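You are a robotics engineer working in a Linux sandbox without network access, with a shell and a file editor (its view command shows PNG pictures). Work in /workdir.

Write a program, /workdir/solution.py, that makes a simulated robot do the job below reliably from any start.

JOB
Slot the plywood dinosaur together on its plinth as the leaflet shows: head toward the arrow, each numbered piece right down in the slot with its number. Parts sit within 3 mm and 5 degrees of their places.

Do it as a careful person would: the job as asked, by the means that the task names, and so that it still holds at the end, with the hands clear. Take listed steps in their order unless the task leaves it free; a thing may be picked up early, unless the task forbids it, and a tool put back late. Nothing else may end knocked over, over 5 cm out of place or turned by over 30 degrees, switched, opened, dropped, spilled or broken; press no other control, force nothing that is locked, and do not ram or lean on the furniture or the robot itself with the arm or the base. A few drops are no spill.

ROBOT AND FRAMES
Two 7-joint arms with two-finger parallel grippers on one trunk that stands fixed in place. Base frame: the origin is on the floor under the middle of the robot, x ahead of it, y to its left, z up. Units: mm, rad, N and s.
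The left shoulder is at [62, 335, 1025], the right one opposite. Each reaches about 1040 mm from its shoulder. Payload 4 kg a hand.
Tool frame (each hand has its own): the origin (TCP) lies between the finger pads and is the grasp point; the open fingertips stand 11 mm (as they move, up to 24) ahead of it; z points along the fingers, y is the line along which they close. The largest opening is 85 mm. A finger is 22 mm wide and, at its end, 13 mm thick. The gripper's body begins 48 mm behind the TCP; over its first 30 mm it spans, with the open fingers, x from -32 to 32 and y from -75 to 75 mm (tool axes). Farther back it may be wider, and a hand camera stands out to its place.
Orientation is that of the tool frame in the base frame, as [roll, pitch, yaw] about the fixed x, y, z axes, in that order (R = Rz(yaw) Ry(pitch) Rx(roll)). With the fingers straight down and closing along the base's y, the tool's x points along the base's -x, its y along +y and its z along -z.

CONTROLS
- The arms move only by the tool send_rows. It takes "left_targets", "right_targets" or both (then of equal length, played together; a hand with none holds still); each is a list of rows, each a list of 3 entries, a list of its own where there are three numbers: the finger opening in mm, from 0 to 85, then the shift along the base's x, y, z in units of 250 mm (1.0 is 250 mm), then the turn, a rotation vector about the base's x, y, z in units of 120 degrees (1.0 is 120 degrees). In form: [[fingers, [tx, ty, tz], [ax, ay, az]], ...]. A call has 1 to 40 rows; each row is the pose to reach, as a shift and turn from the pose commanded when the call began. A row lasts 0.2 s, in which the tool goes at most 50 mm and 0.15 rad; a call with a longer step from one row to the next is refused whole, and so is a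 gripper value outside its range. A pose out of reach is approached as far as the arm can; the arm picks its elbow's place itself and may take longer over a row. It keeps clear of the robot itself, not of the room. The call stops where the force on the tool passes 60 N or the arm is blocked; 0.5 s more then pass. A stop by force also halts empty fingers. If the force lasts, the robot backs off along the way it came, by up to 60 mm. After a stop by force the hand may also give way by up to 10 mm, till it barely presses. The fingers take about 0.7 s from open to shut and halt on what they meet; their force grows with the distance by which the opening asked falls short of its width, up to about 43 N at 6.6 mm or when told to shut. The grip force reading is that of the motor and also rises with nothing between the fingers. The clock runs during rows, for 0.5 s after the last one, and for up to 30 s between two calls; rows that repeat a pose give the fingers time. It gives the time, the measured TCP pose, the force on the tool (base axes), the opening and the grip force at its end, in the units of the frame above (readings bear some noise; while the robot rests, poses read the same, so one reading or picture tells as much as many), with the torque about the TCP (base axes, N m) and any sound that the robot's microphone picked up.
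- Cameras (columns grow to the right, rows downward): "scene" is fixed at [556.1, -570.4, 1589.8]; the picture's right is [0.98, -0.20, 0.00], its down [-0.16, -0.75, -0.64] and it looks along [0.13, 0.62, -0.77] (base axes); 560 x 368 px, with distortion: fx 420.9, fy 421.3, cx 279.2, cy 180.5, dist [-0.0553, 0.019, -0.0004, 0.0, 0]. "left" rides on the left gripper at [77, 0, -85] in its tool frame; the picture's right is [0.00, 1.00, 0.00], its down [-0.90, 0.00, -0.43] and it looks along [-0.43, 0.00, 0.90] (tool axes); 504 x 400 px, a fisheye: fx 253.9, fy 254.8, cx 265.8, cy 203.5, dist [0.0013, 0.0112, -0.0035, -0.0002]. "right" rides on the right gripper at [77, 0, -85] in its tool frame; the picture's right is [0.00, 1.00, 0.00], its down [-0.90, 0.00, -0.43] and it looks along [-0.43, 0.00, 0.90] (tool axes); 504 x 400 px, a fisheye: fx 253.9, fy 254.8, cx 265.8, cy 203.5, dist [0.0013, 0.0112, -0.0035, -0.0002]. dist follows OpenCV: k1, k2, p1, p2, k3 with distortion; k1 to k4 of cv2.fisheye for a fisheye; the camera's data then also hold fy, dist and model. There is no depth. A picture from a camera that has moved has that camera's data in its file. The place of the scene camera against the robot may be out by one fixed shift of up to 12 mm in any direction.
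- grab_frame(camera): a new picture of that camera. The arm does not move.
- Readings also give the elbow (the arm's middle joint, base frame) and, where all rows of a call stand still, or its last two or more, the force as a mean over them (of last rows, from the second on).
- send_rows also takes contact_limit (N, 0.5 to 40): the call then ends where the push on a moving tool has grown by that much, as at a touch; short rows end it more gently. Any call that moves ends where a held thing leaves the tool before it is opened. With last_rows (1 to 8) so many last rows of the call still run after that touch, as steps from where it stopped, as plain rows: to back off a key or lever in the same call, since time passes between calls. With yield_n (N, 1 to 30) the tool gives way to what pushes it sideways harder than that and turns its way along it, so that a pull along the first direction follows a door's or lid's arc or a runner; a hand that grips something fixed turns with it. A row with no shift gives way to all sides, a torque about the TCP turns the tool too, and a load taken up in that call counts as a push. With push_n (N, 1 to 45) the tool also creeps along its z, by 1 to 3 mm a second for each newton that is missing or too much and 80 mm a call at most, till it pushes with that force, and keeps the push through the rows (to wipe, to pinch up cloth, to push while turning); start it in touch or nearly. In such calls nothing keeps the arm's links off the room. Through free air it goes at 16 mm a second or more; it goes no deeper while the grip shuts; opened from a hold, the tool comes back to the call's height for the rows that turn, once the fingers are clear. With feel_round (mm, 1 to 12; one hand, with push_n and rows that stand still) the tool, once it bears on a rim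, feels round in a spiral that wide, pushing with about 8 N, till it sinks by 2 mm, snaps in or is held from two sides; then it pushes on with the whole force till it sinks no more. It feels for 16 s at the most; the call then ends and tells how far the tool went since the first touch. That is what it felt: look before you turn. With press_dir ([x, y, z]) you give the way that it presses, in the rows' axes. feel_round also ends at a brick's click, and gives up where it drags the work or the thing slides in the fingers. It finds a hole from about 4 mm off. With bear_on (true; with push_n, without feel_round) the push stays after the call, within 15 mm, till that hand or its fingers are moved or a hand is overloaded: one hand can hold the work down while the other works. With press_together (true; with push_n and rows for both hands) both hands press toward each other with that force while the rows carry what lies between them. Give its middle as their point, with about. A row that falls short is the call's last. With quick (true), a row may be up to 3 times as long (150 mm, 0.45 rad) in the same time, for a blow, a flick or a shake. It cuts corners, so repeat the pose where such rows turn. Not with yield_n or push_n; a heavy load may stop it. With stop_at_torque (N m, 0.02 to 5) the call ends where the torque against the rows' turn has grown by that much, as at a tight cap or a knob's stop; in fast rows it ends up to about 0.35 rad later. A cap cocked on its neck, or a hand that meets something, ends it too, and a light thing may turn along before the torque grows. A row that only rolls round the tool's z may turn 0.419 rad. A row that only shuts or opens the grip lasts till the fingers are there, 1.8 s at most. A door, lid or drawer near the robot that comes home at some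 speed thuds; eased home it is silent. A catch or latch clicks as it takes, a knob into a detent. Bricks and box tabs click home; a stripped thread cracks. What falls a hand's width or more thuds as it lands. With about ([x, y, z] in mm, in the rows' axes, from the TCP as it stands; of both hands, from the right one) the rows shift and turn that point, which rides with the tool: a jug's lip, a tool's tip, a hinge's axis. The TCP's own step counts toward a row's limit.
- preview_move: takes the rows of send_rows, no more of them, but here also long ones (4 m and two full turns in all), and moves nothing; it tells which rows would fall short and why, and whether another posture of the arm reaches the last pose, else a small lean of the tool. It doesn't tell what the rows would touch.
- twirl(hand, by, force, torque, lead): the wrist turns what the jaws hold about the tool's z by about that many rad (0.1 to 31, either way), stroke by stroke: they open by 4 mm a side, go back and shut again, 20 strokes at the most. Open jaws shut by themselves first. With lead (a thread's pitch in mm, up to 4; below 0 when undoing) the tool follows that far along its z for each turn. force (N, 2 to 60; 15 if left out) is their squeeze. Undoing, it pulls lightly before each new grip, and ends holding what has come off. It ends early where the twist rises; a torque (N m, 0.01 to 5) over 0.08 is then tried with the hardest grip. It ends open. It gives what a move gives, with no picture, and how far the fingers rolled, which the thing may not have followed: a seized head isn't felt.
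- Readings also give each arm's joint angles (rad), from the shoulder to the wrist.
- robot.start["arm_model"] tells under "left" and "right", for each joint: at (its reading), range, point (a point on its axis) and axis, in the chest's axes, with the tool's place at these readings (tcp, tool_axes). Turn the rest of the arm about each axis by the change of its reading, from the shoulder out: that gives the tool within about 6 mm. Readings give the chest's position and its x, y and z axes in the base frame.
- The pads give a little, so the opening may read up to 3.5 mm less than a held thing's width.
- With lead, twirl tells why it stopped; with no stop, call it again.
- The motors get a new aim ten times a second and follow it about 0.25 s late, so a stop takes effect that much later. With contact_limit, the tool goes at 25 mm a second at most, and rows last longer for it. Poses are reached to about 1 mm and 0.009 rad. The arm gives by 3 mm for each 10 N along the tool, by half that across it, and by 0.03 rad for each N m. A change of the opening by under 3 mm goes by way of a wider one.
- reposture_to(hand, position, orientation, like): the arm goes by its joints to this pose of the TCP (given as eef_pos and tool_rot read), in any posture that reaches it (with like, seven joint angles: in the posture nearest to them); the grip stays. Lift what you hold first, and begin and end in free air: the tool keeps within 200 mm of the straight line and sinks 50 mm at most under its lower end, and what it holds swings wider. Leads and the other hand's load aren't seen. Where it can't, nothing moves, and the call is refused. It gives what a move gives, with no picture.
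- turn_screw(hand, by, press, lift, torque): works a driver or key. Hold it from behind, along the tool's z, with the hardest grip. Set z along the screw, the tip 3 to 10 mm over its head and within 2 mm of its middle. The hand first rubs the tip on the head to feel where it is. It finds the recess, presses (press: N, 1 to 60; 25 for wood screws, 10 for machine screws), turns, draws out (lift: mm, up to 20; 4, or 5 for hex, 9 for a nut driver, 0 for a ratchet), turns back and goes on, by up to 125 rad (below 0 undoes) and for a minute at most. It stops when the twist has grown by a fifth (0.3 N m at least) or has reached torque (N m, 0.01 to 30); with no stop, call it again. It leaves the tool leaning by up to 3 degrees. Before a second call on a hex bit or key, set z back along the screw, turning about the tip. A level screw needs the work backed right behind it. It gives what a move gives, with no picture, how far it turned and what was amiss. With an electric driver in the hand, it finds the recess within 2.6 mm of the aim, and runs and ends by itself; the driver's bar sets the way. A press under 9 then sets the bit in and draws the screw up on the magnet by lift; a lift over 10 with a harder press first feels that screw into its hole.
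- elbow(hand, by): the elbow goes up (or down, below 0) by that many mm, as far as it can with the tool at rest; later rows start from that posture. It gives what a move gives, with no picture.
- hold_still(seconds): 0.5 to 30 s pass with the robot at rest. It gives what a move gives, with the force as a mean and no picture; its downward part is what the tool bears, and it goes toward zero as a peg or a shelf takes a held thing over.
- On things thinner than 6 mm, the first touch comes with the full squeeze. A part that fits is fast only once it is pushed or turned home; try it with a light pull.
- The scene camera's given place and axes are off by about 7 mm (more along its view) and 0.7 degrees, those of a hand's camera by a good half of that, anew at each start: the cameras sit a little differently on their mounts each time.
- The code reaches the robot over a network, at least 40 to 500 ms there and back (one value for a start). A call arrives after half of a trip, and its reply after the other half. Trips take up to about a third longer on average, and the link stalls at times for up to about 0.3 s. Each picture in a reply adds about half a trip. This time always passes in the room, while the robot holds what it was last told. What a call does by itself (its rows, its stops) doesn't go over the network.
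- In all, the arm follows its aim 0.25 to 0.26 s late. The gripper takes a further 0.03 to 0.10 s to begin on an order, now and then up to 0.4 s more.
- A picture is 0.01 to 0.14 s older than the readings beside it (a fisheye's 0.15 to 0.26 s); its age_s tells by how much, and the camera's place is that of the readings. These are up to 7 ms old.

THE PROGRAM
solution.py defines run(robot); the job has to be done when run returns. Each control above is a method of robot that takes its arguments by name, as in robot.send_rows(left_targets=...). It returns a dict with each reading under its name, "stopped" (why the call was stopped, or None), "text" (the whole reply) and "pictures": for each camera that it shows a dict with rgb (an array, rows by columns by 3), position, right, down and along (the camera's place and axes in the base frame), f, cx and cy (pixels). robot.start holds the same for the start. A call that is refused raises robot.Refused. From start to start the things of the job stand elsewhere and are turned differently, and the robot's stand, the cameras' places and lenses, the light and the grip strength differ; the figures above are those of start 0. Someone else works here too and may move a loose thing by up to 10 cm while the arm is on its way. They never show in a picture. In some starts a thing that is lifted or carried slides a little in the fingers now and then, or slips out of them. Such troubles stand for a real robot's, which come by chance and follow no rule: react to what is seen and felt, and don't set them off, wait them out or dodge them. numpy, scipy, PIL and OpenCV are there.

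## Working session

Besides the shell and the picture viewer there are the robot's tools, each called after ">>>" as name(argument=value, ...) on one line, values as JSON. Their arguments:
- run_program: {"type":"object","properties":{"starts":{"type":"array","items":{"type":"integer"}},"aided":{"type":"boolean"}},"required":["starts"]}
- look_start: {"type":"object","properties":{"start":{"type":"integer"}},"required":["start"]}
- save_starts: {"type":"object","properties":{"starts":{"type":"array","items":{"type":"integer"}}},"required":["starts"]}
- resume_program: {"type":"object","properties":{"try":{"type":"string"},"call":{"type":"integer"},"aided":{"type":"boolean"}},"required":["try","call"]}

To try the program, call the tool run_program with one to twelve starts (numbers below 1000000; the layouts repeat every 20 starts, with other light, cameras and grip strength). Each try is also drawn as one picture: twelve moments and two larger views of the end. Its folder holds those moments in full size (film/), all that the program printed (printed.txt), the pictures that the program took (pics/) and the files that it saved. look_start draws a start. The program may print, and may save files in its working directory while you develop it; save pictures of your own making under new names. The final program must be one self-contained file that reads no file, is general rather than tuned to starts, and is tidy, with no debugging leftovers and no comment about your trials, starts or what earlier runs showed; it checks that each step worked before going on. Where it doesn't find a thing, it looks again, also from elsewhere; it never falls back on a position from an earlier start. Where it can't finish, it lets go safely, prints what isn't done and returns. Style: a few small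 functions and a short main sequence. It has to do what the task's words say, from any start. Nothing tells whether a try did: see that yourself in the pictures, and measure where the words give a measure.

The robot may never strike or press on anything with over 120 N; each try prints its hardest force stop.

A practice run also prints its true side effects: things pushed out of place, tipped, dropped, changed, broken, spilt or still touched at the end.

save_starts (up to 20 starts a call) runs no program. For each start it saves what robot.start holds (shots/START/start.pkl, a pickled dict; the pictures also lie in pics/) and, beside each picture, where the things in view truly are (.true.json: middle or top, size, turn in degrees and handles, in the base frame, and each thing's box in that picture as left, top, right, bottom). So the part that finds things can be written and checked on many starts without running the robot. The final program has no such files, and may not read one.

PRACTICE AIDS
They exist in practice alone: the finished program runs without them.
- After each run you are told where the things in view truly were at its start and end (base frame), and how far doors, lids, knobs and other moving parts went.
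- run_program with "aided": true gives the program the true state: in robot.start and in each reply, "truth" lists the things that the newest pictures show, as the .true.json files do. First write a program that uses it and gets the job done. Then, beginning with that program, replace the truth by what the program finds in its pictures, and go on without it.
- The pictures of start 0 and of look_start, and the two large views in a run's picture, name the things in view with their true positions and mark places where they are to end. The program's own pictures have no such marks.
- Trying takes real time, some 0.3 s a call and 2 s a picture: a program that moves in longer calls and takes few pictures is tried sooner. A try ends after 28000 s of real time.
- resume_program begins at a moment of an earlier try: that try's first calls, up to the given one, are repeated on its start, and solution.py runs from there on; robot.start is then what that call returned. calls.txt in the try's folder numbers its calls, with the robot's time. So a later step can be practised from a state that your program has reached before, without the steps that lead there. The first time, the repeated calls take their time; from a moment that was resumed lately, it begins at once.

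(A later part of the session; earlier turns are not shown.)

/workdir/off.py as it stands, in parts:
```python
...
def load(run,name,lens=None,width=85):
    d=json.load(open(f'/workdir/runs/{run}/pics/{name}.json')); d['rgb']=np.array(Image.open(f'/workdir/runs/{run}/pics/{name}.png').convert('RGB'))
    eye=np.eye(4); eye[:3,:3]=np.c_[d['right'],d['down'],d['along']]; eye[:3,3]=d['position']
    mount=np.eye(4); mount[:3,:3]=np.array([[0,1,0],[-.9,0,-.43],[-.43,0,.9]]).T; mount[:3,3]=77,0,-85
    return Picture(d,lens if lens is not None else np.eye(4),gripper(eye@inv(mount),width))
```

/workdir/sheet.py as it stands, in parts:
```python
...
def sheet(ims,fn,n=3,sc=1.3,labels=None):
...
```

```bash
cd /workdir && cat src/e_setup.py; sed -n 1,200p src/c_kit.py | cut -c1-160
```

```text
# ---------------------------------------------------------------- the plinth

def overview(hand, y):
    hand.travel(aim((560, y, CLEAR), 0, radians(20)))
    return hand.look()


class Model:
    """The plinth's pose as last seen, and the pieces that are in it."""

    def __init__(self):
        self.at, self.built = None, []

    def things(self, base):
        """The plinth and its pieces as fit() takes them; base is the chain to the model's pose."""
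        play = (0.4, 0.3, 0.7), (0.015, 0.004, 0.008)
        pieces = [(piece.slab, [*base, piece.seat, Play(*play)]) for piece in self.built]
        return [(PLINTH, [*base, shift(z=-PLINTH.thick / 2)]), *pieces]

    def slabs(self):
        return [(slab, resolve(chain)) for slab, chain in self.things([self.at])]

    def find(self, hand, near):
        """Finds the model from above, round this y."""
        for y in (near, near - 120, near + 80):
            picture, plane = overview(hand, y), shift(660, y, TABLE + PLINTH.thick / 2)
            guesses = best(search(picture, PLINTH, plane, (200, 240), headings(0, 357), 2), 6)
            bases = [[at @ shift(z=PLINTH.thick / 2), Play((4, 4, 0), (0, 0, 0.05))] for _, at in guesses]
            share, base = best([(fit([picture], self.things(base)).mean(), base) for base in bases], 1)[0]
            LOG("plinth", share, place_of(resolve(base)), np.degrees(heading_of(resolve(base))))  # DEV
            if share > 0.3:
                self.at = resolve(base)
                return
        raise Trouble("the plinth isn't in sight")


def upright_over(plinth, point):
    """The tool straight down over this point of the plinth, its fingers in line with it."""
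    return aim(apply(plinth, point), heading_of(plinth) % pi - pi / 2)


def hover(hand, plinth, at):
    """Goes high over this pose of the tool; tells whether the plinth still lies where it was seen."""
    hand.go(hand.leaned(shift(z=130) @ at))
    share, at = refine(hand.look(), PLINTH, [plinth @ shift(z=-PLINTH.thick / 2)], ((4, 4, 0), (0, 0, 0.05)))
    LOG("  still there", share, place_of(at))  # DEV
    return share > 0.25


def drag_plinth(hand, plinth, goal):
    """Slides the plinth to this place with the open fingertips pressed on it."""
    top, way = upright_over(plinth, (0, 0, 11)), shift(*(goal - place_of(plinth))[:2])
    hand.opening = 85.0
    if hover(hand, plinth, top):
        hand.go(shift(z=8) @ top)
        if hand.move(shift(z=-8) @ top, step=3, contact_limit=5):
            hand.move(hand.told, hand.told, push_n=15)
            hand.move(way @ hand.told, step=20, push_n=15)
        hand.move(shift(z=60) @ hand.told)


def turn_plinth(hand, plinth, angle):
    """Turns the plinth by about this angle, pushing one end of a long side round the other end."""
    def swung(end, part):
        return plinth @ shift(x=-70 * end) @ spin(z=angle * part) @ shift(x=70 * end) @ inv(plinth)

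    end = min((1, -1), key=lambda end: apply(swung(end, 1), place_of(plinth)) @ [0.3, 1, 0])
    side = -end * np.sign(angle)
    touch, clear = (upright_over(plinth, (60 * end, side * y, 14)) for y in (63, 80))
    hand.opening = 0.0
    if hover(hand, plinth, clear):
        hand.go(hand.leaned(shift(z=20) @ clear))
        if not hand.move(hand.leaned(clear), step=5, contact_limit=6):
            hand.move(*[hand.leaned(swung(end, part) @ touch) for part in np.linspace(0, 1, 11)], step=12)
            hand.move(hand.leaned(swung(end, 1) @ clear))
        hand.move(hand.leaned(shift(z=60) @ hand.told))


def bring_plinth(hand, model, rack):
    """Brings the plinth beside the rack, where both hands reach every slot."""
    goal = rack.at @ shift(-51, -286, PLINTH.thick - RACK.thick) @ spin(z=radians(228))
    clearing = apply(rack.at, (-45, -320, 0))
    for _ in range(16):
        model.find(hand, clearing[1])
        angle = turn_of(goal @ inv(model.at))[2]
        if abs(angle) < radians(5) and distance(model.at, goal) < 10:
            return
        if abs(angle) < radians(5):
            drag_plinth(hand, model.at, place_of(goal))
        elif norm(place_of(model.at) - clearing) > 30:
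            drag_plinth(hand, model.at, clearing)
        else:
            turn_plinth(hand, model.at, np.clip(angle, -1.1, 1.1))
    raise Trouble("the plinth wouldn't come to the working place")


def calibrate(hand, model, heading):
    """Finds how the hand's camera sits on its mount, from four looks at the plinth."""
    pictures, hand.opening, hand.lens = [], 85.0, Play(4, 0.007)
    for turn, roll in [(0, 90), (-45, 0), (45, 0), (0, -90)]:
        hand.travel(view(place_of(model.at), 230, heading + radians(turn), radians(30), radians(roll)))
        pictures.append(hand.look())
    base = [model.at, Play((6, 6, 2), (0, 0, 0.03))]
    share = fit(pictures, model.things(base), (24, 16, 12, 8, 5, 3, 2, 1.5))[0]
    LOG("calibrate", share, place_of(resolve(base)), hand.lens.x * hand.lens.spread * [1, 1, 1, 1000, 1000, 1000])  # DEV
    if share < 0.45:
        raise Trouble("the plinth isn't where it was seen")
    model.at, hand.lens = resolve(base), resolve([hand.lens])


# ---------------------------------------------------------------- the rack

class Rack:
    """The blue rack's pose, and those of the pieces that stand in its grooves."""

    def __init__(self):
        self.at, self.spots = None, {}

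    def find(self, hand):
        for y in (200, 100, 300, 400):
            points, picture = grid(shift(640, y, TABLE + RACK.thick), (300, 450), 2), overview(hand, y)
            redness = picture.read(picture.channels[..., 1], points)
            blue = np.uint8(redness < np.percentile(redness, 75) - 0.48)
            blue = cv2.morphologyEx(blue, cv2.MORPH_OPEN, np.ones((3, 3)))
            blue = cv2.morphologyEx(blue, cv2.MORPH_CLOSE, np.ones((15, 15)))
            for contour in cv2.findContours(blue, cv2.RETR_EXTERNAL, cv2.CHAIN_APPROX_SIMPLE)[0]:
                middle, size, angle = cv2.minAreaRect(np.float32(points[contour[:, 0, 1], contour[:, 0, 0], :2]))
                if np.allclose(sorted(size), 2 * RACK.high[:2], atol=20):
                    self.at = shift(*middle, TABLE + RACK.thick) @ spin(z=radians((angle + 45) % 90 - 45))
                    LOG("rack", place_of(self.at), heading_of(self.at))  # DEV
                    return
        raise Trouble("the rack isn't in sight")

    def view(self, point):
        return view(point, 220, heading_of(self.at), radians(40), pi / 2)

    def standing(self, picture, piece, at, lean=0.01):
        """How well a piece that stands in a groove about here fits the picture, and its pose."""
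        foot, block = raised(at, place_of(self.at)[2] - 9), (RACK, self.at @ shift(z=-RACK.thick / 2))
        return refine(picture, piece.slab, [foot], ((3, 0.7, 1.5), (lean, 0.005, 0.005)), [block])

    def survey(self, hand, pieces):
        """Finds these pieces in the grooves by their shapes."""
        self.find(hand)
        hand.opening, spots = 26.0, {}
        hand.travel(self.view(apply(self.at, (-56, 110, 25))))
        guesses = {piece: [] for piece in pieces}
        for x, y in [(-56, 110), (-56, 0), (-56, -110), (56, -110), (56, 0), (56, 110)]:
            hand.go(self.view(apply(self.at, (x, y, 25))))
            picture = hand.look()
            for piece, groove in product(pieces, (x - 28, x + 28)):
                plane = self.at @ shift(groove, y, -9) @ spin(z=-pi / 2) @ spin(x=pi / 2)
                guesses[piece] += [(*hit, picture) for hit in search(picture, piece.slab, plane, (70, 6), [shift()])]
        fits = [(*self.standing(picture, piece, at), piece)
                for piece in pieces for _, at, picture in best(guesses[piece], 4)]
        for share, at, piece in best(fits, len(fits)):
            if share > 0.35 and piece not in spots and all(distance(at, taken) > 25 for taken in spots.values()):
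                self.spots[piece] = spots[piece] = at
                LOG("  survey", piece.name, round(share, 2), place_of(at))  # DEV

    def locate(self, hand, piece):
        """A fresh look at the piece where it last stood; gives its pose, or None if it isn't there."""
        if piece in self.spots:
            hand.opening = 26.0
            hand.travel(self.view(apply(self.spots[piece], (0, 30, 0))))
            share, at = self.standing(hand.look(), piece, self.spots[piece], 0.05)
            LOG("  stands", share, place_of(at))  # DEV
            if share > 0.35:
                return at


# ---------------------------------------------------------------- the kit, as cut

def notch(x, floor, left, right):
    """A slot's outline, walked from its left lip to its right one; the lips stand at these heights."""
    lean = 4 * np.sign(floor - left)
    return [(x - 4.7, left), (x - 3.2, left + lean), (x - 3.2, floor),
            (x + 3.2, floor), (x + 3.2, right + lean), (x + 4.7, right)]


def mirrored(half):
    return [*half, *[(-x, y) for x, y in half[::-1] if x]]


def oval(wide, high, end):
    """A slightly squared ellipse, from (wide, 0) up to where x is end."""
    angles = np.linspace(0, np.arccos((end / wide) ** 1.1), 9)
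    return list(zip(wide * np.cos(angles) ** (1 / 1.1), high * np.sin(angles) ** (1 / 1.1)))


def rib(wide, floor):
    arch = oval(wide - 11, floor - 15, 4.7)[::-1] if floor > 20 else [(4.7, 0)]
    return mirrored(notch(0, floor, 0, arch[0][1])[3:5] + arch + oval(wide, floor + 14.4, 8) + [(8, floor + 28)])


def legs(foot, wide):
    toe = [(-12, 44), (-6, 26), (-10, 15.5), (-10, 12), (-6, 12), (-6, 1.5), (-4.5, 0),
           (4.5, 0), (6, 1.5), (6, 12), (11, 12), (11, 16), (7, 24)]
    hip = [(wide, 48), (wide, 66), (wide - 8, 73), (wide - 8, 87)]
    return mirrored([(0, 48)] + [(foot + x, y) for x, y in toe] + hip + notch(0, 70, 87, 87)[:2:-1])


def frill():
    edge = [(20, 0), (37.7, 16.1), (43, 22.9), (38.9, 30.4), (41.3, 38.4), (34.8, 43.8),
            (34, 52.3), (26, 55), (22.4, 62.6), (13.8, 62.3), (8, 67.7), (0, 65)]
    return mirrored(notch(0, 16, 0, 0)[3:] + edge)


def horns():
    return mirrored(notch(0, 14, 0, 0)[3:] + [(15, 0), (15, 30), (21, 44), (23, 66), (14, 48), (6, 34), (0, 34)])


def spine():
    def slots(*numbers):
        return [point for number in numbers for point in notch(*SLOTS[number])[::-1]]

    head = [(-131, 35), (-140.3, 50.3), (-143.3, 30.9), (-153.3, 20.8), (-155.5, 9.3), (-146.3, 14.7), (-129.5, 13.2),
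            (-146.9, 7), (-129, 3), (-103, 3), (-91, 7), (-79, 0)]
    under = notch(-63, 18, 0, 0) + notch(63, 18, 0, 0) + [(78, 0), (89, 3), (155, 3), (157, 7)]
    return head + under + slots(9, 8) + [(63, 43)] + slots(7, 6, 5, 4, 3) + [(-63, 42)] + slots(2, 1)


def plinth():
    corners = [(73, 30), (-73, 30), (-73, -30), (73, -30)]
    outline = [(x + 22 * np.cos(a), y + 22 * np.sin(a))
               for k, (x, y) in enumerate(corners) for a in radians(90 * k + np.arange(0, 91, 30))]
    mortises = [np.add([(-4.3, -7.3), (4.3, -7.3), (4.3, 7.3), (-4.3, 7.3)], middle)
                for middle in [(-63, -22), (-63, 22), (63, -30), (63, 30)]]
    return Slab(outline, 18, mortises + [[(-90, 0), (-61, -8), (-70, 0), (-61, 8)]])


class Piece:
    """A piece with its seat in the model and the fingertips' place on it.

    On its way down it can first touch its support at the height meets over the seat; from enters on the slots guide it.
    """

    def __init__(self, name, outline, seat, tips, meets, enters):
        self.name, self.slab, self.seat = name, Slab(outline), seat
        self.tips, self.meets, self.enters = tips, meets, enters


def crosswise(x, z):
    return shift(x, 0, z) @ spin(z=pi / 2) @ spin(x=pi / 2)


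def numbered(number, name, outline, floor, tips):
    x, spine_floor, *lips = SLOTS[number]
    depths = max(lips) - spine_floor, floor if floor < 20 else 15.5
    return Piece(f"{name} ({number})", outline, crosswise(x, 40 + spine_floor - floor), tips, sum(depths), max(depths))


SLOTS = {1: (-109, 29, 40.5, 41.4), 2: (-87, 26, 39.5, 39.5), 3: (-42, 34, 45.8, 47.5), 4: (-21, 37, 49.3, 49.8),
         5: (0, 39, 51.5, 51.8), 6: (21, 38, 50.6, 50.3), 7: (42, 35, 48.5, 46.9), 8: (87, 23, 37.4, 34.6),
         9: (109, 16, 30.5, 27)}
RIBS = [(3, "shoulder rib", 30, 32.3, 42), (4, "chest rib", 38, 42.3, 52), (5, "belly rib", 45, 49, 58),
        (6, "flank rib", 34, 37.2, 46), (7, "loin rib", 26, 27.3, 37), (8, "large tail bone", 20, 18.15, 28),
        (9, "small tail bone", 15, 14, 28)]
PLINTH = plinth()
RACK = Slab([(-100, -175), (100, -175), (100, 175), (-100, 175)], 15)
LEGS = [Piece("fore legs", legs(22, 31), crosswise(-63, -12), (0, 60), 12, 12),
        Piece("hind legs", legs(30, 40), crosswise(63, -12), (0, 60), 12, 12)]
SPINE = Piece("spine", spine(), shift(z=40) @ spin(x=pi / 2), (0, 25), 35, 18)
KIT = [*LEGS, SPINE,
       *[numbered(number, name, rib(wide, floor), floor, (0, tips)) for number, name, wide, floor, tips in RIBS],
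       numbered(2, "frill", frill(), 16, (0, 35)), numbered(1, "horns", horns(), 14, (-5, 30))]
```

```bash
cd /workdir && cat src/b_vision.py; cat off.py; grep LENS runs/032_start4[234]/dev.txt | cut -c1-100; ls runs/032_start42/pics | sed -n 1,400p | awk -F_ '$1>1205 && $1<1430' | grep png | tr '\n' ' '
```

```text
# ---------------------------------------------------------------- seeing

class Slab:
    """An outline in the x-y plane (anticlockwise), drawn out along z; marks are dark patches on its top."""

    def __init__(self, outline, thick=6.0, marks=()):
        self.outline, self.thick = np.array(outline, float), thick
        self.rim = self.samples([self.outline], 2.0)
        self.marks = self.samples([np.array(mark, float)[::-1] for mark in marks], 1.0)
        self.low = np.append(self.outline.min(0), -thick / 2)
        self.high = np.append(self.outline.max(0), thick / 2)
        self.middle = (self.low + self.high) / 2
        moments = cv2.moments(np.float32(self.outline))
        self.balance = moments["m01"] / moments["m00"]
        solid = np.zeros((2 * (self.high - self.low)[1::-1] + 2).astype(int), np.uint8)
        cv2.fillPoly(solid, [np.int32(16 * (self.outline - self.low[:2]))], 1, shift=3)
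        self.solid = cv2.erode(solid, np.ones((3, 3)), borderValue=0) > 0

    @staticmethod
    def samples(loops, step):
        """Points along the loops, and the outward normal at each."""
        rows = []
        for loop in loops:
            for a, b in zip(loop, np.roll(loop, -1, 0)):
                n = int(norm(b - a) / step + 0.3)
                dx, dy = unit(b - a)
                rows += [[*(a + (b - a) * (k + 1) / (n + 1)), 0, dy, -dx, 0] for k in range(n)]
        return np.hsplit(np.reshape(rows, (-1, 6)), 2)

    def hides(self, eye, points):
        """Which points lie behind this slab as seen from the eye (all in its own frame)."""
        ray = points - eye + 1e-9
        a, b = (self.low - eye) / ray, (self.high - eye) / ray
        enter = np.maximum(np.minimum(a, b).max(-1), 0)
        leave = np.minimum(np.maximum(a, b).min(-1), 1 - 1 / norm(ray, axis=-1))
        hidden = enter < leave
        along = np.linspace(enter[hidden], leave[hidden], 10)[..., None]
        cells = (2 * (eye + along * ray[hidden] - self.low) + 0.5).astype(int)
        hidden[hidden] = self.solid[cells[..., 1], cells[..., 0]].any(0)
        return hidden

    def facing(self, at, eye):
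        """How squarely the eye sees the front (1) or the back (-1)."""
        return unit(eye - apply(at, self.middle)) @ at[:3, 2]

    def cast(self, at, eye, side):
        """The edges of one face as the eye casts them on the x-y plane: points, outward normals, and the scale."""
        points, normals = (np.vstack(both) for both in zip(self.rim, self.marks))
        rays = apply(at, points + [(0, 0, side * self.thick / 2)]) - eye
        scale = -eye[2] / rays[:, 2:]
        across = np.cross(np.cross([0, 0, side], normals) @ at[:3, :3].T, -rays)
        return (eye + scale * rays)[:, :2], unit(across[:, :2]), scale.mean()

    def edges(self, eye, thinnest):
        """The edges that face the eye: points, ways across them toward the darker side, and channels.

        The cut walls are burnt dark (channel 0); a face with no wall in sight ends where the wood's colour does (1).
        """
        near = np.array([0, 0, np.sign(eye[2])])
        points, normals = self.rim
        far = norm(eye - points, axis=1)
        wall = self.thick * ((eye - points) * normals).sum(1) > thinnest * far ** 2
        face = ~wall & (abs(eye[2]) > self.thick / 2 + 0.15 * far)
        sets = [(points[wall], normals[wall], side, -side, 0) for side in (near, -near)]
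        sets += [(points[face], normals[face], near, normals[face], 1), (*self.marks, near, self.marks[1], 0)]
        rows = np.vstack([np.c_[p + side * self.thick / 2, np.cross([0, 0, 1], n), way + 0 * p, [channel] * len(p)]
                          for p, n, side, way, channel in sets])
        points, tangents, ways, channels = np.hsplit(rows, [3, 6, 9])
        across = unit(np.cross(tangents, points - eye))
        return points, across * np.sign((across * ways).sum(1))[:, None], channels[:, 0].astype(int)


class Picture:
    """One picture of a hand camera; eye is the chain to the camera's pose, hands the slabs that stand in the way."""

    def __init__(self, data, lens, hands):
        self.data, self.hands = data, hands
        given = Rotation.from_matrix(np.c_[data["right"], data["down"], data["along"]])
        self.eye = [pose(data["position"], given.as_rotvec()), lens]
        r, g, b = np.moveaxis(np.float32(data["rgb"]), 2, 0)
        level = cv2.GaussianBlur((r + g + b) / 3, (0, 0), 12) + 15
        self.channels = np.dstack([(g + b) / 2, r - b]) / level[..., None]
        lit = cv2.dilate(np.uint8(r + g + b > 12), np.ones((3, 3)))
        self.inside = np.float32(cv2.erode(lit, np.ones((13, 13)), borderValue=0))

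    def place(self):
        return place_of(resolve(self.eye))

    def project(self, points):
        x, y, z = np.moveaxis(apply(inv(resolve(self.eye)), points), -1, 0)
        r = np.hypot(x, y) + 1e-9
        angle, data = np.arctan2(r, z), self.data
        scale = angle * np.polyval([*data["dist"][::-1], 1], angle ** 2) / r
        return np.stack([data["f"] * x * scale + data["cx"], data["fy"] * y * scale + data["cy"]], -1)

    def read(self, image, points):
        """The image's values where a grid of points shows."""
        return cv2.remap(image, np.float32(self.project(points)), None, cv2.INTER_LINEAR)

    def shows(self, points, slabs=()):
        """Which points lie in the picture, and not behind a hand or one of these (slab, pose)."""
        eye = self.place()
        seen = self.read(self.inside, np.array(points, ndmin=3)).reshape(points.shape[:-1]) > 0.5
        for slab, at in [*slabs, *self.hands]:
            seen &= ~slab.hides(apply(inv(at), eye), apply(inv(at), points))
        return seen

    def match(self, slab, at, others, reach):
        """Looks for the slab's edges within reach (pixels) of where they should be.

        Gives their points, how they move in the picture (pixels per mm), by how much they miss, and weights.
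        """
        points, across, channels = slab.edges(apply(inv(at), self.place()), 1.5 / self.data["f"])
        points, across = apply(at, points), across @ at[:3, :3].T
        seen = self.shows(points, [(slab, at)])
        seen &= self.shows(points + 0.8 * across, others) & self.shows(points - 0.8 * across, others)
        points, across, channels, rows = points[seen], across[seen], channels[seen], np.arange(seen.sum())
        if not seen.any():
            return points, across, np.zeros(0), np.zeros(0)
        scale = norm(self.project(points + across) - self.project(points), axis=1)[:, None]
        steps = np.arange(-reach - 1.5, reach + 1.6, 0.5)
        lines = points[:, None] + steps[:, None] * (across / scale)[:, None]
        profile = self.read(self.channels, lines)[rows, :, channels]
        fall, steps = profile[:, :-4] - profile[:, 4:], steps[3:-3]
        peak = (fall[:, 1:-1] >= fall[:, :-2]) & (fall[:, 1:-1] > fall[:, 2:])
        best = np.argmax(peak * np.minimum(fall[:, 1:-1], 0.3) / (1 + (steps / reach) ** 2), 1)
        a, b, c = (fall[rows, best + k] for k in range(3))
        miss = steps[best] + np.clip(0.25 * (a - c) / np.minimum(a - 2 * b + c, -1e-6), -0.25, 0.25)
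        return points, across * scale, miss, peak[rows, best] * np.clip((b - 0.05) / 0.12, 0, 1)


def leverage(chain, plays, points, pulls):
    """How many pixels the edge points move for each number of each Play."""
    slopes = np.zeros((len(points), len(plays), 6))
    for k, link in enumerate(chain):
        if isinstance(link, Play):
            at = resolve(chain[:k + 1])
            turning = np.cross(points - place_of(at), pulls)
            slopes[:, plays.index(link)] = np.c_[pulls @ at[:3, :3], turning @ at[:3, :3]] * link.spread
    return slopes.reshape(len(points), 6 * len(plays))


def fit(pictures, things, reaches=(5, 3, 2, 1.5), others=()):
    """Sets the Plays in the chains of the things (slab, chain) and cameras so that the edges fit the pictures.

    Gives for each thing the share of its edges that were found in place.
    """
    chains = [chain for _, chain in things] + [picture.eye for picture in pictures]
    plays = list({id(link): link for chain in chains for link in chain if isinstance(link, Play)}.values())
    for reach in reaches:
        slabs, rows = [(slab, resolve(chain)) for slab, chain in things], []
        for picture in pictures:
            for k, (_, chain) in enumerate(things):
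                points, pulls, miss, weight = picture.match(*slabs[k], [*slabs[:k], *slabs[k + 1:], *others], reach)
                slopes = leverage(chain, plays, points, pulls) - leverage(picture.eye, plays, points, pulls)
                rows.append((slopes, miss, weight, np.full(len(miss), k)))
        slopes, miss, weight, owner = map(np.concatenate, zip(*rows))
        x, step = np.concatenate([play.x for play in plays]), np.zeros(6 * len(plays))
        for width in (reach, 0.5 * reach, 0.3 * reach, 0.3 * reach):
            trusted = slopes.T * weight / (1 + ((miss - slopes @ step) / width) ** 2)
            step = np.linalg.solve(trusted @ slopes + np.eye(len(x)), trusted @ miss - x)
        for play, value in zip(plays, (x + step).reshape(-1, 6)):
            play.x = value
    found = weight * (abs(miss - slopes @ step) < 0.8)
    return np.bincount(owner, found, len(things)) / (np.bincount(owner, minlength=len(things)) + 10)


def grid(plane, span, cell):
    x, y = np.meshgrid(*(np.arange(-n, n + 1) * cell for n in np.int32(np.ceil(np.divide(span, cell)))))
    return apply(plane, np.dstack([x, y, 0 * x]))


def search(picture, slab, plane, span, poses, cell=1.0, others=()):
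    """Slides the slab from each pose along the plane, within span, to where its face fits the picture best.

    The poses are given in the plane's frame. Gives (score, pose) for each one whose face is turned to the camera.
    """
    eye, casts = apply(inv(plane), picture.place()), []
    for at in poses:
        facing = slab.facing(at, eye)
        if abs(facing) > 0.3:
            casts.append((at, *slab.cast(at, eye, np.sign(facing))))
    radius = int(max([abs(edge).max() for _, edge, _, _ in casts], default=0) / cell + 2)
    points = grid(plane, np.add(span, radius * cell), cell)
    seen = cv2.erode(np.uint8(picture.shows(points, others)), np.ones((3, 3)))
    woodiness = picture.read(picture.channels @ np.float32([1, 0.7]), points)
    down, right = np.gradient(cv2.GaussianBlur(woodiness, (0, 0), 1))
    slopes = seen * (right + 1j * down) / (np.hypot(right, down) + 0.02)
    spectrum = fft2(slopes, [next_fast_len(size) for size in slopes.shape])
    steps, found = np.array(slopes.shape[::-1]) // 2 - radius, []
    for at, edge, normals, scale in casts:
        template = np.zeros_like(spectrum)
        np.add.at(template, tuple(np.int32(np.rint(edge / cell) + radius).T[::-1]), normals @ [-1, -1j] / len(edge))
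        scores = ifft2(spectrum * fft2(template).conj()).real
        _, score, _, where = cv2.minMaxLoc(scores[:2 * steps[1] + 1, :2 * steps[0] + 1])
        found.append((score, plane @ shift(*(where - steps) * cell / scale) @ at))
    return found


def headings(first, last):
    return [spin(z=radians(angle)) for angle in range(first, last + 1, 3)]


def best(scored, count):
    return sorted(scored, key=lambda entry: -entry[0])[:count]


def refine(picture, slab, guesses, play, others=()):
    """Fits the slab from each guessed pose with this play (mm, rad); gives the best share and its pose."""
    chains = [[at, Play(*play)] for at in guesses]
    return best([(fit([picture], [(slab, chain)], others=others)[0], resolve(chain)) for chain in chains], 1)[0]


def follow(picture, slab, expected, others=()):
    """The share and the pose of a slab that may have slid and turned in its own plane."""
    guesses = [at for _, at in best(search(picture, slab, expected, (35, 35), headings(-45, 45)), 3)]
    play = (2, 2, 0), (0, 0, 0.02)
    unmoved, moved = (refine(picture, slab, poses, play, others) for poses in ([expected], guesses))
    LOG("   guess", unmoved[0], moved[0], place_of(inv(expected) @ moved[1]))  # DEV
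    return moved if moved[0] > unmoved[0] + 0.15 else unmoved


from lib import *
import json,time
def LOG(*a): print(*a)
import lib; lib.LOG=LOG
def load(run,name,lens=None,width=85):
    d=json.load(open(f'/workdir/runs/{run}/pics/{name}.json')); d['rgb']=np.array(Image.open(f'/workdir/runs/{run}/pics/{name}.png').convert('RGB'))
    eye=np.eye(4); eye[:3,:3]=np.c_[d['right'],d['down'],d['along']]; eye[:3,3]=d['position']
    mount=np.eye(4); mount[:3,:3]=np.array([[0,1,0],[-.9,0,-.43],[-.43,0,.9]]).T; mount[:3,3]=77,0,-85
    return Picture(d,lens if lens is not None else np.eye(4),gripper(eye@inv(mount),width))
runs/032_start42/dev.txt:167 LENS [[0.9999852428158715, -0.004872871063376044, 0.0024019321560351326
runs/032_start43/dev.txt:142 LENS [[0.9999536907992707, 0.009572384969715722, -0.0009928257189180715
runs/032_start44/dev.txt:120 LENS [[0.9999849536661897, 0.0033667682754760994, 0.004330971323812666,
1209_left.png 1210_right.png 1212_left.png 1213_right.png 1224_left.png 1225_right.png 1229_left.png 1248_right.png 1254_left.png 1259_left.png 1263_left.png 1265_left.png 1267_left.png 1269_left.png 1271_left.png 1273_left.png 1277_left.png 1281_left.png 1285_left.png 1289_left.png 1293_left.png 1298_left.png 1304_right.png 1309_right.png 1313_right.png 1317_right.png 1323_left.png 1327_left.png 1331_left.png 1335_left.png 1339_left.png 1343_left.png 1347_left.png 1353_right.png 1359_right.png 1363_right.png 1367_right.png 1383_left.png 1387_left.png 1391_left.png 1395_left.png 1409_left.png 1423_left.png 1427_left.png 
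```

```bash
cd /workdir && cat sheet.py; python - <<'E'
import json,glob
for f in sorted(glob.glob('runs/032_start42/pics/*.json'), key=lambda f:int(f.split('/')[-1].split('_')[0])):
    n=int(f.split('/')[-1].split('_')[0])
    if 1225<n<1470 and 'true' not in f:
        d=json.load(open(f)); p=d['position']; a=d['along']; t=(740-p[2])/a[2]
        print(f.split('/')[-1],[round(x) for x in p],[round(p[i]+t*a[i]) for i in range(2)])
E
```

```text
import pickle,sys,numpy as np
from PIL import Image, ImageDraw
def sheet(ims,fn,n=3,sc=1.3,labels=None):
    h,w=ims[0].shape[:2]; w,h=int(w*sc),int(h*sc)
    W=Image.new('RGB',(w*n,h*((len(ims)+n-1)//n)))
    for i,t in enumerate(ims):
        im=Image.fromarray(t).resize((w,h),Image.BICUBIC)
        if labels: ImageDraw.Draw(im).text((4,4),labels[i],fill=(255,0,255))
        W.paste(im,((i%n)*w,(i//n)*h))
    W.save(fn)
1229_left.json [450, 349, 945] [621, 422]
1248_right.json [604, -67, 1127] [566, -64]
1254_left.json [446, 345, 948] [620, 418]
1259_left.json [603, 200, 1128] [566, 197]
1263_left.json [474, 336, 950] [648, 412]
1265_left.json [472, 223, 948] [647, 298]
1267_left.json [472, 115, 950] [649, 190]
1269_left.json [584, 117, 950] [760, 193]
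1271_left.json [588, 225, 948] [762, 300]
1273_left.json [584, 336, 946] [757, 410]
1277_left.json [446, 348, 948] [621, 422]
1281_left.json [520, 280, 1020] [563, 259]
1285_left.json [521, 162, 1022] [563, 141]
1289_left.json [525, 400, 1023] [568, 380]
1293_left.json [518, 522, 1020] [560, 502]
1298_left.json [520, 43, 1020] [561, 22]
1304_right.json [520, -67, 1021] [561, -47]
1309_right.json [520, -190, 1022] [562, -171]
1313_right.json [521, -310, 1021] [563, -290]
1317_right.json [522, 49, 1023] [564, 70]
1323_left.json [624, 421, 1017] [633, 323]
1327_left.json [625, 299, 1021] [633, 199]
1331_left.json [624, 540, 1017] [632, 441]
1335_left.json [609, 647, 1015] [666, 583]
1339_left.json [623, 180, 1016] [632, 83]
1343_left.json [542, 151, 1021] [591, 65]
1347_left.json [707, 160, 1020] [706, 65]
1353_right.json [623, -204, 1015] [631, -107]
1359_right.json [624, -328, 1018] [632, -230]
1363_right.json [624, -448, 1019] [632, -350]
1367_right.json [622, -90, 1017] [631, 8]
1383_left.json [461, 205, 942] [535, 250]
1387_left.json [442, 103, 940] [555, 104]
1391_left.json [491, 349, 939] [508, 339]
1395_left.json [456, 482, 941] [538, 441]
1409_left.json [442, -16, 937] [553, -16]
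1423_left.json [460, -97, 939] [561, -49]
1427_left.json [476, 83, 937] [559, 37]
1444_right.json [445, -17, 939] [557, -17]
1458_right.json [463, 73, 940] [565, 25]
1463_right.json [483, -108, 938] [549, -66]
1467_right.json [444, -134, 939] [553, -141]
```

```bash
cd /workdir && python - <<'E'
from sheet import *
n=['1298_left','1304_right','1309_right','1353_right','1409_left','1423_left']
sheet([np.array(Image.open(f'runs/032_start42/pics/{k}.png').convert('RGB')) for k in n],'v/a.png',3,1.2,n)
E
```

```text
(no output)
```

View /workdir/v/a.png

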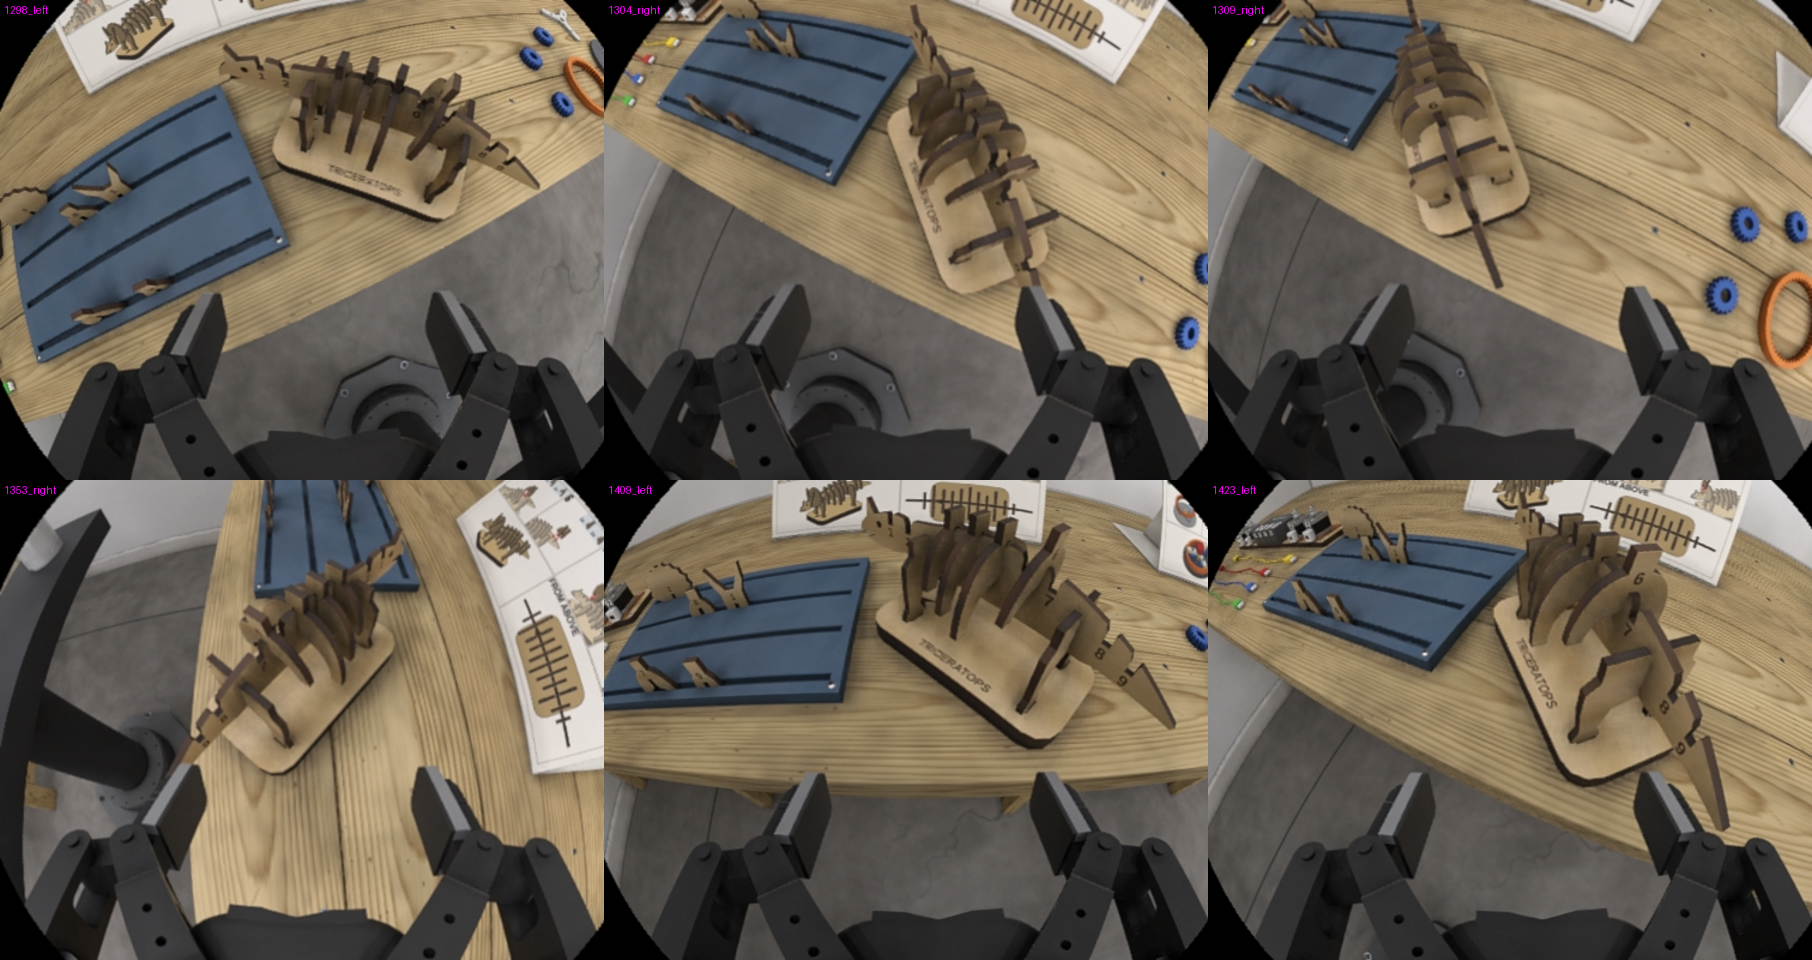

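```bash
cd /workdir && sed -n '/^2641/,$p' runs/032_start42/dev.txt | grep -vE "REFUSED" | cut -c1-200 | head -50; cat runs/03[01]_start*/dev.txt runs/02[5-9]_start*/dev.txt 2>/dev/null | grep "stands" | awk '{printf "%.1f\n",$3}' | sort | uniq -c; cat runs/0[12]*_start*/dev.txt | grep -B1 -A0 "picked" | grep -c picked
```

```text
     27 0.0
     48 0.1
      2 0.2
      6 0.5
     25 0.6
      3 0.7
     25 0.8
     33 0.9
655
```

```bash
cd /workdir && grep -l "held thing left" runs/*/dev.txt runs/*/calls.txt 2>/dev/null | head -30; for f in $(grep -l "held thing left" runs/*/dev.txt); do echo $f; grep -B2 "held thing left" $f | cut -c1-170; done; cat dev_log.py
```

```text
runs/012_start0/dev.txt
runs/012_start1/dev.txt
runs/013_start14/dev.txt
runs/013_start3/dev.txt
runs/013_start5/dev.txt
runs/014_start16/dev.txt
runs/014_start20/dev.txt
runs/014_start3/dev.txt
runs/014_start45/dev.txt
runs/014_start5/dev.txt
runs/015_start101/dev.txt
runs/015_start102/dev.txt
runs/016_start103/dev.txt
runs/016_start106/dev.txt
runs/016_start110/dev.txt
runs/016_start114/dev.txt
runs/016_start120/dev.txt
runs/018_start121/dev.txt
runs/018_start141/dev.txt
runs/023_start0/dev.txt
runs/023_start1/dev.txt
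runs/023_start2/dev.txt
runs/024_start0/dev.txt
runs/024_start1/dev.txt
runs/025_start5/dev.txt
runs/026_start8/dev.txt
runs/027_start10/dev.txt
runs/028_start28/dev.txt
runs/028_start30/dev.txt
runs/032_start42/dev.txt
runs/012_start0/dev.txt
 19   still there 0.67 [ 664.13 -189.1   749.  ]
 21    STOP stopped in row 5 (right hand): the force on the tool changed by as much as was asked; the commanded pose now l
 24    STOP stopped in row 3 (right hand): the held thing left the tool; the commanded pose is now the measured one
runs/012_start1/dev.txt
  9   still there 0.67 [ 666.35 -274.3   749.  ]
 11    STOP stopped in row 6 (right hand): the force on the tool changed by as much as was asked; the commanded pose now l
 14    STOP stopped in row 3 (right hand): the held thing left the tool; the commanded pose is now the measured one
runs/013_start14/dev.txt
  8   still there 0.63 [ 666.34 -216.47  749.  ]
 10    STOP stopped in row 6 (right hand): the force on the tool changed by as much as was asked; the commanded pose now l
 13    STOP stopped in row 3 (right hand): the held thing left the tool; the commanded pose is now the measured one
runs/013_start3/dev.txt
  8   still there 0.63 [ 652.84 -313.21  749.  ]
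 10    STOP stopped in row 6 (right hand): the force on the tool changed by as much as was asked; the commanded pose now l
 13    STOP stopped in row 3 (right hand): the held thing left the tool; the commanded pose is now the measured one
runs/013_start5/dev.txt
  9   still there 0.67 [ 750.19 -267.56  749.  ]
 11    STOP stopped in row 6 (right hand): the force on the tool changed by as much as was asked; the commanded pose now l
 14    STOP stopped in row 3 (right hand): the held thing left the tool; the commanded pose is now the measured one
--
 30   still there 0.68 [ 655.33 -279.34  749.  ]
 32    STOP stopped in row 6 (right hand): the force on the tool changed by as much as was asked; the commanded pose now l
 35    STOP stopped in row 3 (right hand): the held thing left the tool; the commanded pose is now the measured one
--
306   stands 0.87 [699.07  10.6  746.3 ]
312   picked belly rib (5) 6.0 [ 0.01  0.43 -0.14] [ 0. 20.  0.]
315    STOP stopped in row 1 (left hand): the held thing left the tool; the commanded pose is now the measured one
runs/014_start16/dev.txt
 12   still there 0.68 [ 664.12 -220.82  749.  ]
 14    STOP stopped in row 6 (right hand): the force on the tool changed by as much as was asked; the commanded pose now l
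 17    STOP stopped in row 3 (right hand): the held thing left the tool; the commanded pose is now the measured one
runs/014_start20/dev.txt
 13   still there 0.71 [697.22 -91.14 749.  ]
 15    STOP stopped in row 7 (right hand): the force on the tool changed by as much as was asked; the commanded pose now l
 18    STOP stopped in row 3 (right hand): the held thing left the tool; the commanded pose is now the measured one
runs/014_start3/dev.txt
 12   still there 0.63 [ 652.59 -312.88  749.  ]
 14    STOP stopped in row 6 (right hand): the force on the tool changed by as much as was asked; the commanded pose now l
 17    STOP stopped in row 3 (right hand): the held thing left the tool; the commanded pose is now the measured one
runs/014_start45/dev.txt
 44   still there 0.7 [ 658.58 -278.97  749.  ]
 46    STOP stopped in row 5 (right hand): the force on the tool changed by as much as was asked; the commanded pose now l
 49    STOP stopped in row 3 (right hand): the held thing left the tool; the commanded pose is now the measured one
runs/014_start5/dev.txt
 13   still there 0.67 [ 750.79 -268.27  749.  ]
 15    STOP stopped in row 6 (right hand): the force on the tool changed by as much as was asked; the commanded pose now l
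 18    STOP stopped in row 3 (right hand): the held thing left the tool; the commanded pose is now the measured one
--
 36   still there 0.68 [ 652.08 -277.56  749.  ]
 38    STOP stopped in row 6 (right hand): the force on the tool changed by as much as was asked; the commanded pose now l
 41    STOP stopped in row 3 (right hand): the held thing left the tool; the commanded pose is now the measured one
runs/015_start101/dev.txt
 31   still there 0.67 [ 671.83 -275.97  749.  ]
 33    STOP stopped in row 6 (right hand): the force on the tool changed by as much as was asked; the commanded pose now l
 36    STOP stopped in row 3 (right hand): the held thing left the tool; the commanded pose is now the measured one
runs/015_start102/dev.txt
 31   still there 0.67 [ 706.16 -144.38  749.  ]
 33    STOP stopped in row 6 (right hand): the force on the tool changed by as much as was asked; the commanded pose now l
 36    STOP stopped in row 3 (right hand): the held thing left the tool; the commanded pose is now the measured one
runs/016_start103/dev.txt
 31   still there 0.61 [ 654.3  -309.63  749.  ]
 33    STOP stopped in row 6 (right hand): the force on the tool changed by as much as was asked; the commanded pose now l
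 36    STOP stopped in row 3 (right hand): the held thing left the tool; the commanded pose is now the measured one
runs/016_start106/dev.txt
 32   still there 0.61 [ 644.51 -291.34  749.  ]
 34    STOP stopped in row 6 (right hand): the force on the tool changed by as much as was asked; the commanded pose now l
 37    STOP stopped in row 3 (right hand): the held thing left the tool; the commanded pose is now the measured one
runs/016_start110/dev.txt
 32   still there 0.63 [ 680.93 -229.19  749.  ]
 34    STOP stopped in row 6 (right hand): the force on the tool changed by as much as was asked; the commanded pose now l
 37    STOP stopped in row 3 (right hand): the held thing left the tool; the commanded pose is now the measured one
--
 77   still there 0.65 [ 694.75 -218.21  749.  ]
 79    STOP stopped in row 7 (right hand): the force on the tool changed by as much as was asked; the commanded pose now l
 82    STOP stopped in row 3 (right hand): the held thing left the tool; the commanded pose is now the measured one
runs/016_start114/dev.txt
 33   still there 0.68 [ 667.27 -217.2   749.  ]
 35    STOP stopped in row 6 (right hand): the force on the tool changed by as much as was asked; the commanded pose now l
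 38    STOP stopped in row 3 (right hand): the held thing left the tool; the commanded pose is now the measured one
runs/016_start120/dev.txt
 32   still there 0.69 [697.37 -93.26 749.  ]
 34    STOP stopped in row 6 (right hand): the force on the tool changed by as much as was asked; the commanded pose now l
 37    STOP stopped in row 3 (right hand): the held thing left the tool; the commanded pose is now the measured one
runs/018_start121/dev.txt
 31   still there 0.65 [ 670.73 -275.19  749.  ]
 33    STOP stopped in row 6 (right hand): the force on the tool changed by as much as was asked; the commanded pose now l
 36    STOP stopped in row 3 (right hand): the held thing left the tool; the commanded pose is now the measured one
--
 97   still there 0.72 [ 619.25 -211.27  749.  ]
 99    STOP stopped in row 6 (right hand): the force on the tool changed by as much as was asked; the commanded pose now l
102    STOP stopped in row 3 (right hand): the held thing left the tool; the commanded pose is now the measured one
runs/018_start141/dev.txt
 31   still there 0.68 [ 671.05 -276.14  749.  ]
 33    STOP stopped in row 6 (right hand): the force on the tool changed by as much as was asked; the commanded pose now l
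 36    STOP stopped in row 3 (right hand): the held thing left the tool; the commanded pose is now the measured one
runs/023_start0/dev.txt
 32   still there 0.67 [697.19 -92.54 749.  ]
 34    STOP stopped in row 6 (right hand): the force on the tool changed by as much as was asked; the commanded pose now l
 37    STOP stopped in row 3 (right hand): the held thing left the tool; the commanded pose is now the measured one
runs/023_start1/dev.txt
 32   still there 0.64 [ 670.44 -275.84  749.  ]
 34    STOP stopped in row 5 (right hand): the force on the tool changed by as much as was asked; the commanded pose now l
 37    STOP stopped in row 3 (right hand): the held thing left the tool; the commanded pose is now the measured one
runs/023_start2/dev.txt
479   FOUND? 0.84 [725.8  318.83 772.05] [-0.    0.49 -0.87] ('true', [726.0, 319.0, 771.0], 62)
483   pinch left 16.0 edge 506.0 [ 0.06 -0.   -1.  ] [ 0.   -0.43  0.9 ] 0
490    STOP stopped in row 2 (left hand): the held thing left the tool; the commanded pose is now the measured one
runs/024_start0/dev.txt
 32   still there 0.65 [698.43 -92.36 749.  ]
 34    STOP stopped in row 6 (right hand): the force on the tool changed by as much as was asked; the commanded pose now l
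 37    STOP stopped in row 3 (right hand): the held thing left the tool; the commanded pose is now the measured one
runs/024_start1/dev.txt
 32   still there 0.62 [ 670.35 -275.9   749.  ]
 34    STOP stopped in row 6 (right hand): the force on the tool changed by as much as was asked; the commanded pose now l
 37    STOP stopped in row 3 (right hand): the held thing left the tool; the commanded pose is now the measured one
runs/025_start5/dev.txt
 32   still there 0.67 [ 751.18 -267.77  749.  ]
 34    STOP stopped in row 6 (right hand): the force on the tool changed by as much as was asked; the commanded pose now l
 37    STOP stopped in row 3 (right hand): the held thing left the tool; the commanded pose is now the measured one
runs/026_start8/dev.txt
 32   still there 0.7 [689.13 -59.97 749.  ]
 34    STOP stopped in row 6 (right hand): the force on the tool changed by as much as was asked; the commanded pose now l
 37    STOP stopped in row 3 (right hand): the held thing left the tool; the commanded pose is now the measured one
runs/027_start10/dev.txt
418   pinch right 41.36 edge 505.5 [-0.2  -0.14 -0.97] [-0.25 -0.03  0.97] [-12.12  66.45   1.57] 0
426   pinched 41.7 [ 0.03 -1.   -4.74] [-0.3, 1.7, 5.3]
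427    STOP stopped in row 3 (right hand): the held thing left the tool; the commanded pose is now the measured one
--
625   pinch right 41.36 edge 506.0 [-0.2  -0.14 -0.97] [-0.25 -0.03  0.97] [-12.12  66.45   1.57] 0
633   pinched 41.7 [-0.07 -1.59 -3.88] [-0.2, 2.0, 6.4]
634    STOP stopped in row 3 (right hand): the held thing left the tool; the commanded pose is now the measured one
runs/028_start28/dev.txt
 31   still there 0.66 [690.03 -59.76 749.  ]
 33    STOP stopped in row 6 (right hand): the force on the tool changed by as much as was asked; the commanded pose now l
 36    STOP stopped in row 3 (right hand): the held thing left the tool; the commanded pose is now the measured one
--
108   still there 0.68 [628.38 -39.68 749.  ]
110    STOP stopped in row 6 (right hand): the force on the tool changed by as much as was asked; the commanded pose now l
113    STOP stopped in row 3 (right hand): the held thing left the tool; the commanded pose is now the measured one
runs/028_start30/dev.txt
 31   still there 0.7 [ 681.76 -227.63  749.  ]
 33    STOP stopped in row 6 (right hand): the force on the tool changed by as much as was asked; the commanded pose now l
 36    STOP stopped in row 3 (right hand): the held thing left the tool; the commanded pose is now the measured one
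--
 76   still there 0.71 [ 697.64 -213.17  749.  ]
 78    STOP stopped in row 6 (right hand): the force on the tool changed by as much as was asked; the commanded pose now l
 81    STOP stopped in row 3 (right hand): the held thing left the tool; the commanded pose is now the measured one
--
493   pinched 12.5 [-0.04 -0.01  0.07] [-0.1, 0.3, -0.9]
494    ! heard: thud
494    STOP stopped in row 4 (left hand): the held thing left the tool; the commanded pose is now the measured one
runs/032_start42/dev.txt
1162   stands 0.93 [586.75 347.06 746.16]
1168   picked flank rib (6) 5.9 [-0.57 -0.12 -0.42] [ 0. 20.  0.]
1171    STOP stopped in row 11 (left hand): the held thing left the tool; the commanded pose is now the measured one
runs/032_start43/dev.txt
 31   still there 0.63 [ 654.19 -309.8   749.  ]
 33    STOP stopped in row 7 (right hand): the force on the tool changed by as much as was asked; the commanded pose now l
 36    STOP stopped in row 3 (right hand): the held thing left the tool; the commanded pose is now the measured one


import pickle
np.set_printoptions(suppress=True, linewidth=220, precision=2)
RB=[None]
def LOG(*a):
    with open('dev.txt','a') as f: print('%3d'%len(RB[0].log), *[round(float(x),2) if isinstance(x,(float,np.floating)) else x for x in a], file=f)
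class Logged:
    def __init__(s, robot):
        s.r, s.log, s.start, s.Refused = robot, [], robot.start, robot.Refused
    def __getattr__(s, name):
        def call(**kw):
            try:
                o = getattr(s.r, name)(**kw)
            except s.Refused as e:
                s.log.append((name, kw, str(e))); LOG('   REFUSED', name, e); raise
            s.log.append((name, kw, o))
            for l in o['text'].split('\n'):
                if any(w in l for w in ('reach', 'sound', 'heard', 'thud', 'click')): LOG('   !', l[:200])
            if o['stopped']: LOG('   STOP', o['stopped'][:110])
            return o
        return call
_run = run
def run(robot):
    RB[0] = robot = Logged(robot)
    try:
        _run(robot)
        robot.grab_frame(camera='scene')
    except Abort:
        print('ABORT')
    finally:
        pickle.dump((robot.start, [(n, kw, {k: v for k, v in o.items() if k != 'pictures'} if isinstance(o, dict) else o) for n, kw, o in robot.log]), open('log.pkl', 'wb'))
class Abort(Exception): pass
def LOST(left, right, rack, piece):
    LOG('LOST', piece.name)
    RB[0].grab_frame(camera='scene')
    for dy in (0, -200): overview(left, place_of(rack.at)[1] + dy)
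    raise Abort
def DEV(pictures, things):
    ims=[]
    slabs=[(s,resolve(c)) for s,c in things]
    for pic in pictures:
        im=cv2.resize(pic.data['rgb'],None,fx=2,fy=2,interpolation=cv2.INTER_CUBIC)
        for k,(s,at) in enumerate(slabs):
            p,pull,miss,w=pic.match(s,at,[*slabs[:k],*slabs[k+1:]],1.5)
            if not len(p): continue
            for q,m,ww in zip((pic.project(p)+.5)*2-.5,miss,w):
                cv2.circle(im,tuple(np.int32(q*4)),3,(0,255,0) if abs(m)<.8 and ww>.3 else (255,0,0),-1,cv2.LINE_AA,2)
        ims.append(im)
    cv2.imwrite(f'fit{len(RB[0].log):02d}.jpg',np.hstack(ims)[...,::-1],[cv2.IMWRITE_JPEG_QUALITY,88])
NAMES={'fore leg piece':'fore legs','hind leg piece':'hind legs','dinosaur spine':'spine','horn piece':'horns','neck frill':'frill'}
def TRUE(slab):
    piece = next(p for p in KIT if p.slab is slab)
    for n, kw, o in RB[0].log[::-1][:6]:
        for t in (o.get('truth') or []) if isinstance(o, dict) else []:
            if piece.name.startswith(NAMES.get(t['name'], t['name'])): return 'true', t.get('centre'), t.get('tilt')
def SNAP(hand):
    if 'truth' in RB[0].start: RB[0].grab_frame(camera='scene'); hand.look()
```

```bash
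cd /workdir && awk '$1>=2640 && $1<=2770' runs/032_start42/dev.txt | grep -vE "REFUSED|tumble" | cut -c1-170 | head -40
```

```text
2640 FAILED large tail bone (8) ('true', [558.0, -133.0, 837.0], 17)
2646 small tail bone (9)
2649   stands 0.69 [587.37 182.99 745.97]
2660   picked small tail bone (9) 5.9 [ 0.07  1.   -0.42] [ 0. 20.  0.]
2662 DROP small tail bone (9) 0.87 [585.9 193.7 928. ] False
2663    ! heard: thud
2664 TROUBLE '')
2673 plinth 0.45 [624.   -64.77 758.  ] -134.91
2675 small tail bone (9)
2678   stands 0.39 [587.6  184.29 745.88]
2688   picked small tail bone (9) 0.0 [0.41 1.32 0.28] [ 0. 20.  0.]
2689 TROUBLE 'the fingers missed the small tail bone (9)')
2698 plinth 0.42 [623.36 -65.56 758.  ] 44.95
2700 small tail bone (9)
2703   stands 0.35 [587.56 184.07 745.87]
2707 rack [671. 225. 755.] 0.0
2721   survey horns (1) 0.92 [699.19 195.91 746.45]
2721   survey frill (2) 0.76 [755.44 342.65 746.2 ]
2725   stands 0.41 [587.47 184.3  745.83]
2736    ! right hand out of reach, approached as far as the arm can: row 1 (row 1: joint 4 at its end (1 is at the shoulder); short by 11.0 mm and 0.035 rad)
2737    ! right hand out of reach, approached as far as the arm can: row 1 (row 1: joint 4 at its end (1 is at the shoulder); short by 30.0 mm and 0.122 rad)
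2738    ! right hand out of reach, approached as far as the arm can: row 1 (row 1: joint 4 at its end (1 is at the shoulder); short by 30.0 mm and 0.122 rad)
2739    ! right hand out of reach, approached as far as the arm can: row 1 (row 1: joint 4 at its end (1 is at the shoulder); short by 29.0 mm and 0.122 rad)
2740    ! right hand out of reach, approached as far as the arm can: row 1 (row 1: joint 4 at its end (1 is at the shoulder); short by 28.0 mm and 0.122 rad)
2741    ! right hand out of reach, approached as far as the arm can: row 1 (row 1: joint 4 at its end (1 is at the shoulder); short by 28.0 mm and 0.122 rad)
2742    ! right hand out of reach, approached as far as the arm can: row 1 (row 1: joint 4 at its end (1 is at the shoulder); short by 30.0 mm and 0.122 rad)
2743    ! right hand out of reach, approached as far as the arm can: row 1 (row 1: joint 4 at its end (1 is at the shoulder); short by 29.0 mm and 0.122 rad)
2743 TROUBLE "the right hand didn't get to its place")
2751 plinth 0.47 [624.97 -64.05 758.  ] -135.18
2753 small tail bone (9)
2756   stands 0.44 [587.49 184.73 745.86]
2764   picked small tail bone (9) 0.3 [-0.48 -0.61  0.31] [ 0. 20.  0.]
2765 TROUBLE 'the fingers missed the small tail bone (9)')
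2766 FAILED small tail bone (9) ('true', [587.0, 184.0, 758.0], 90)
```

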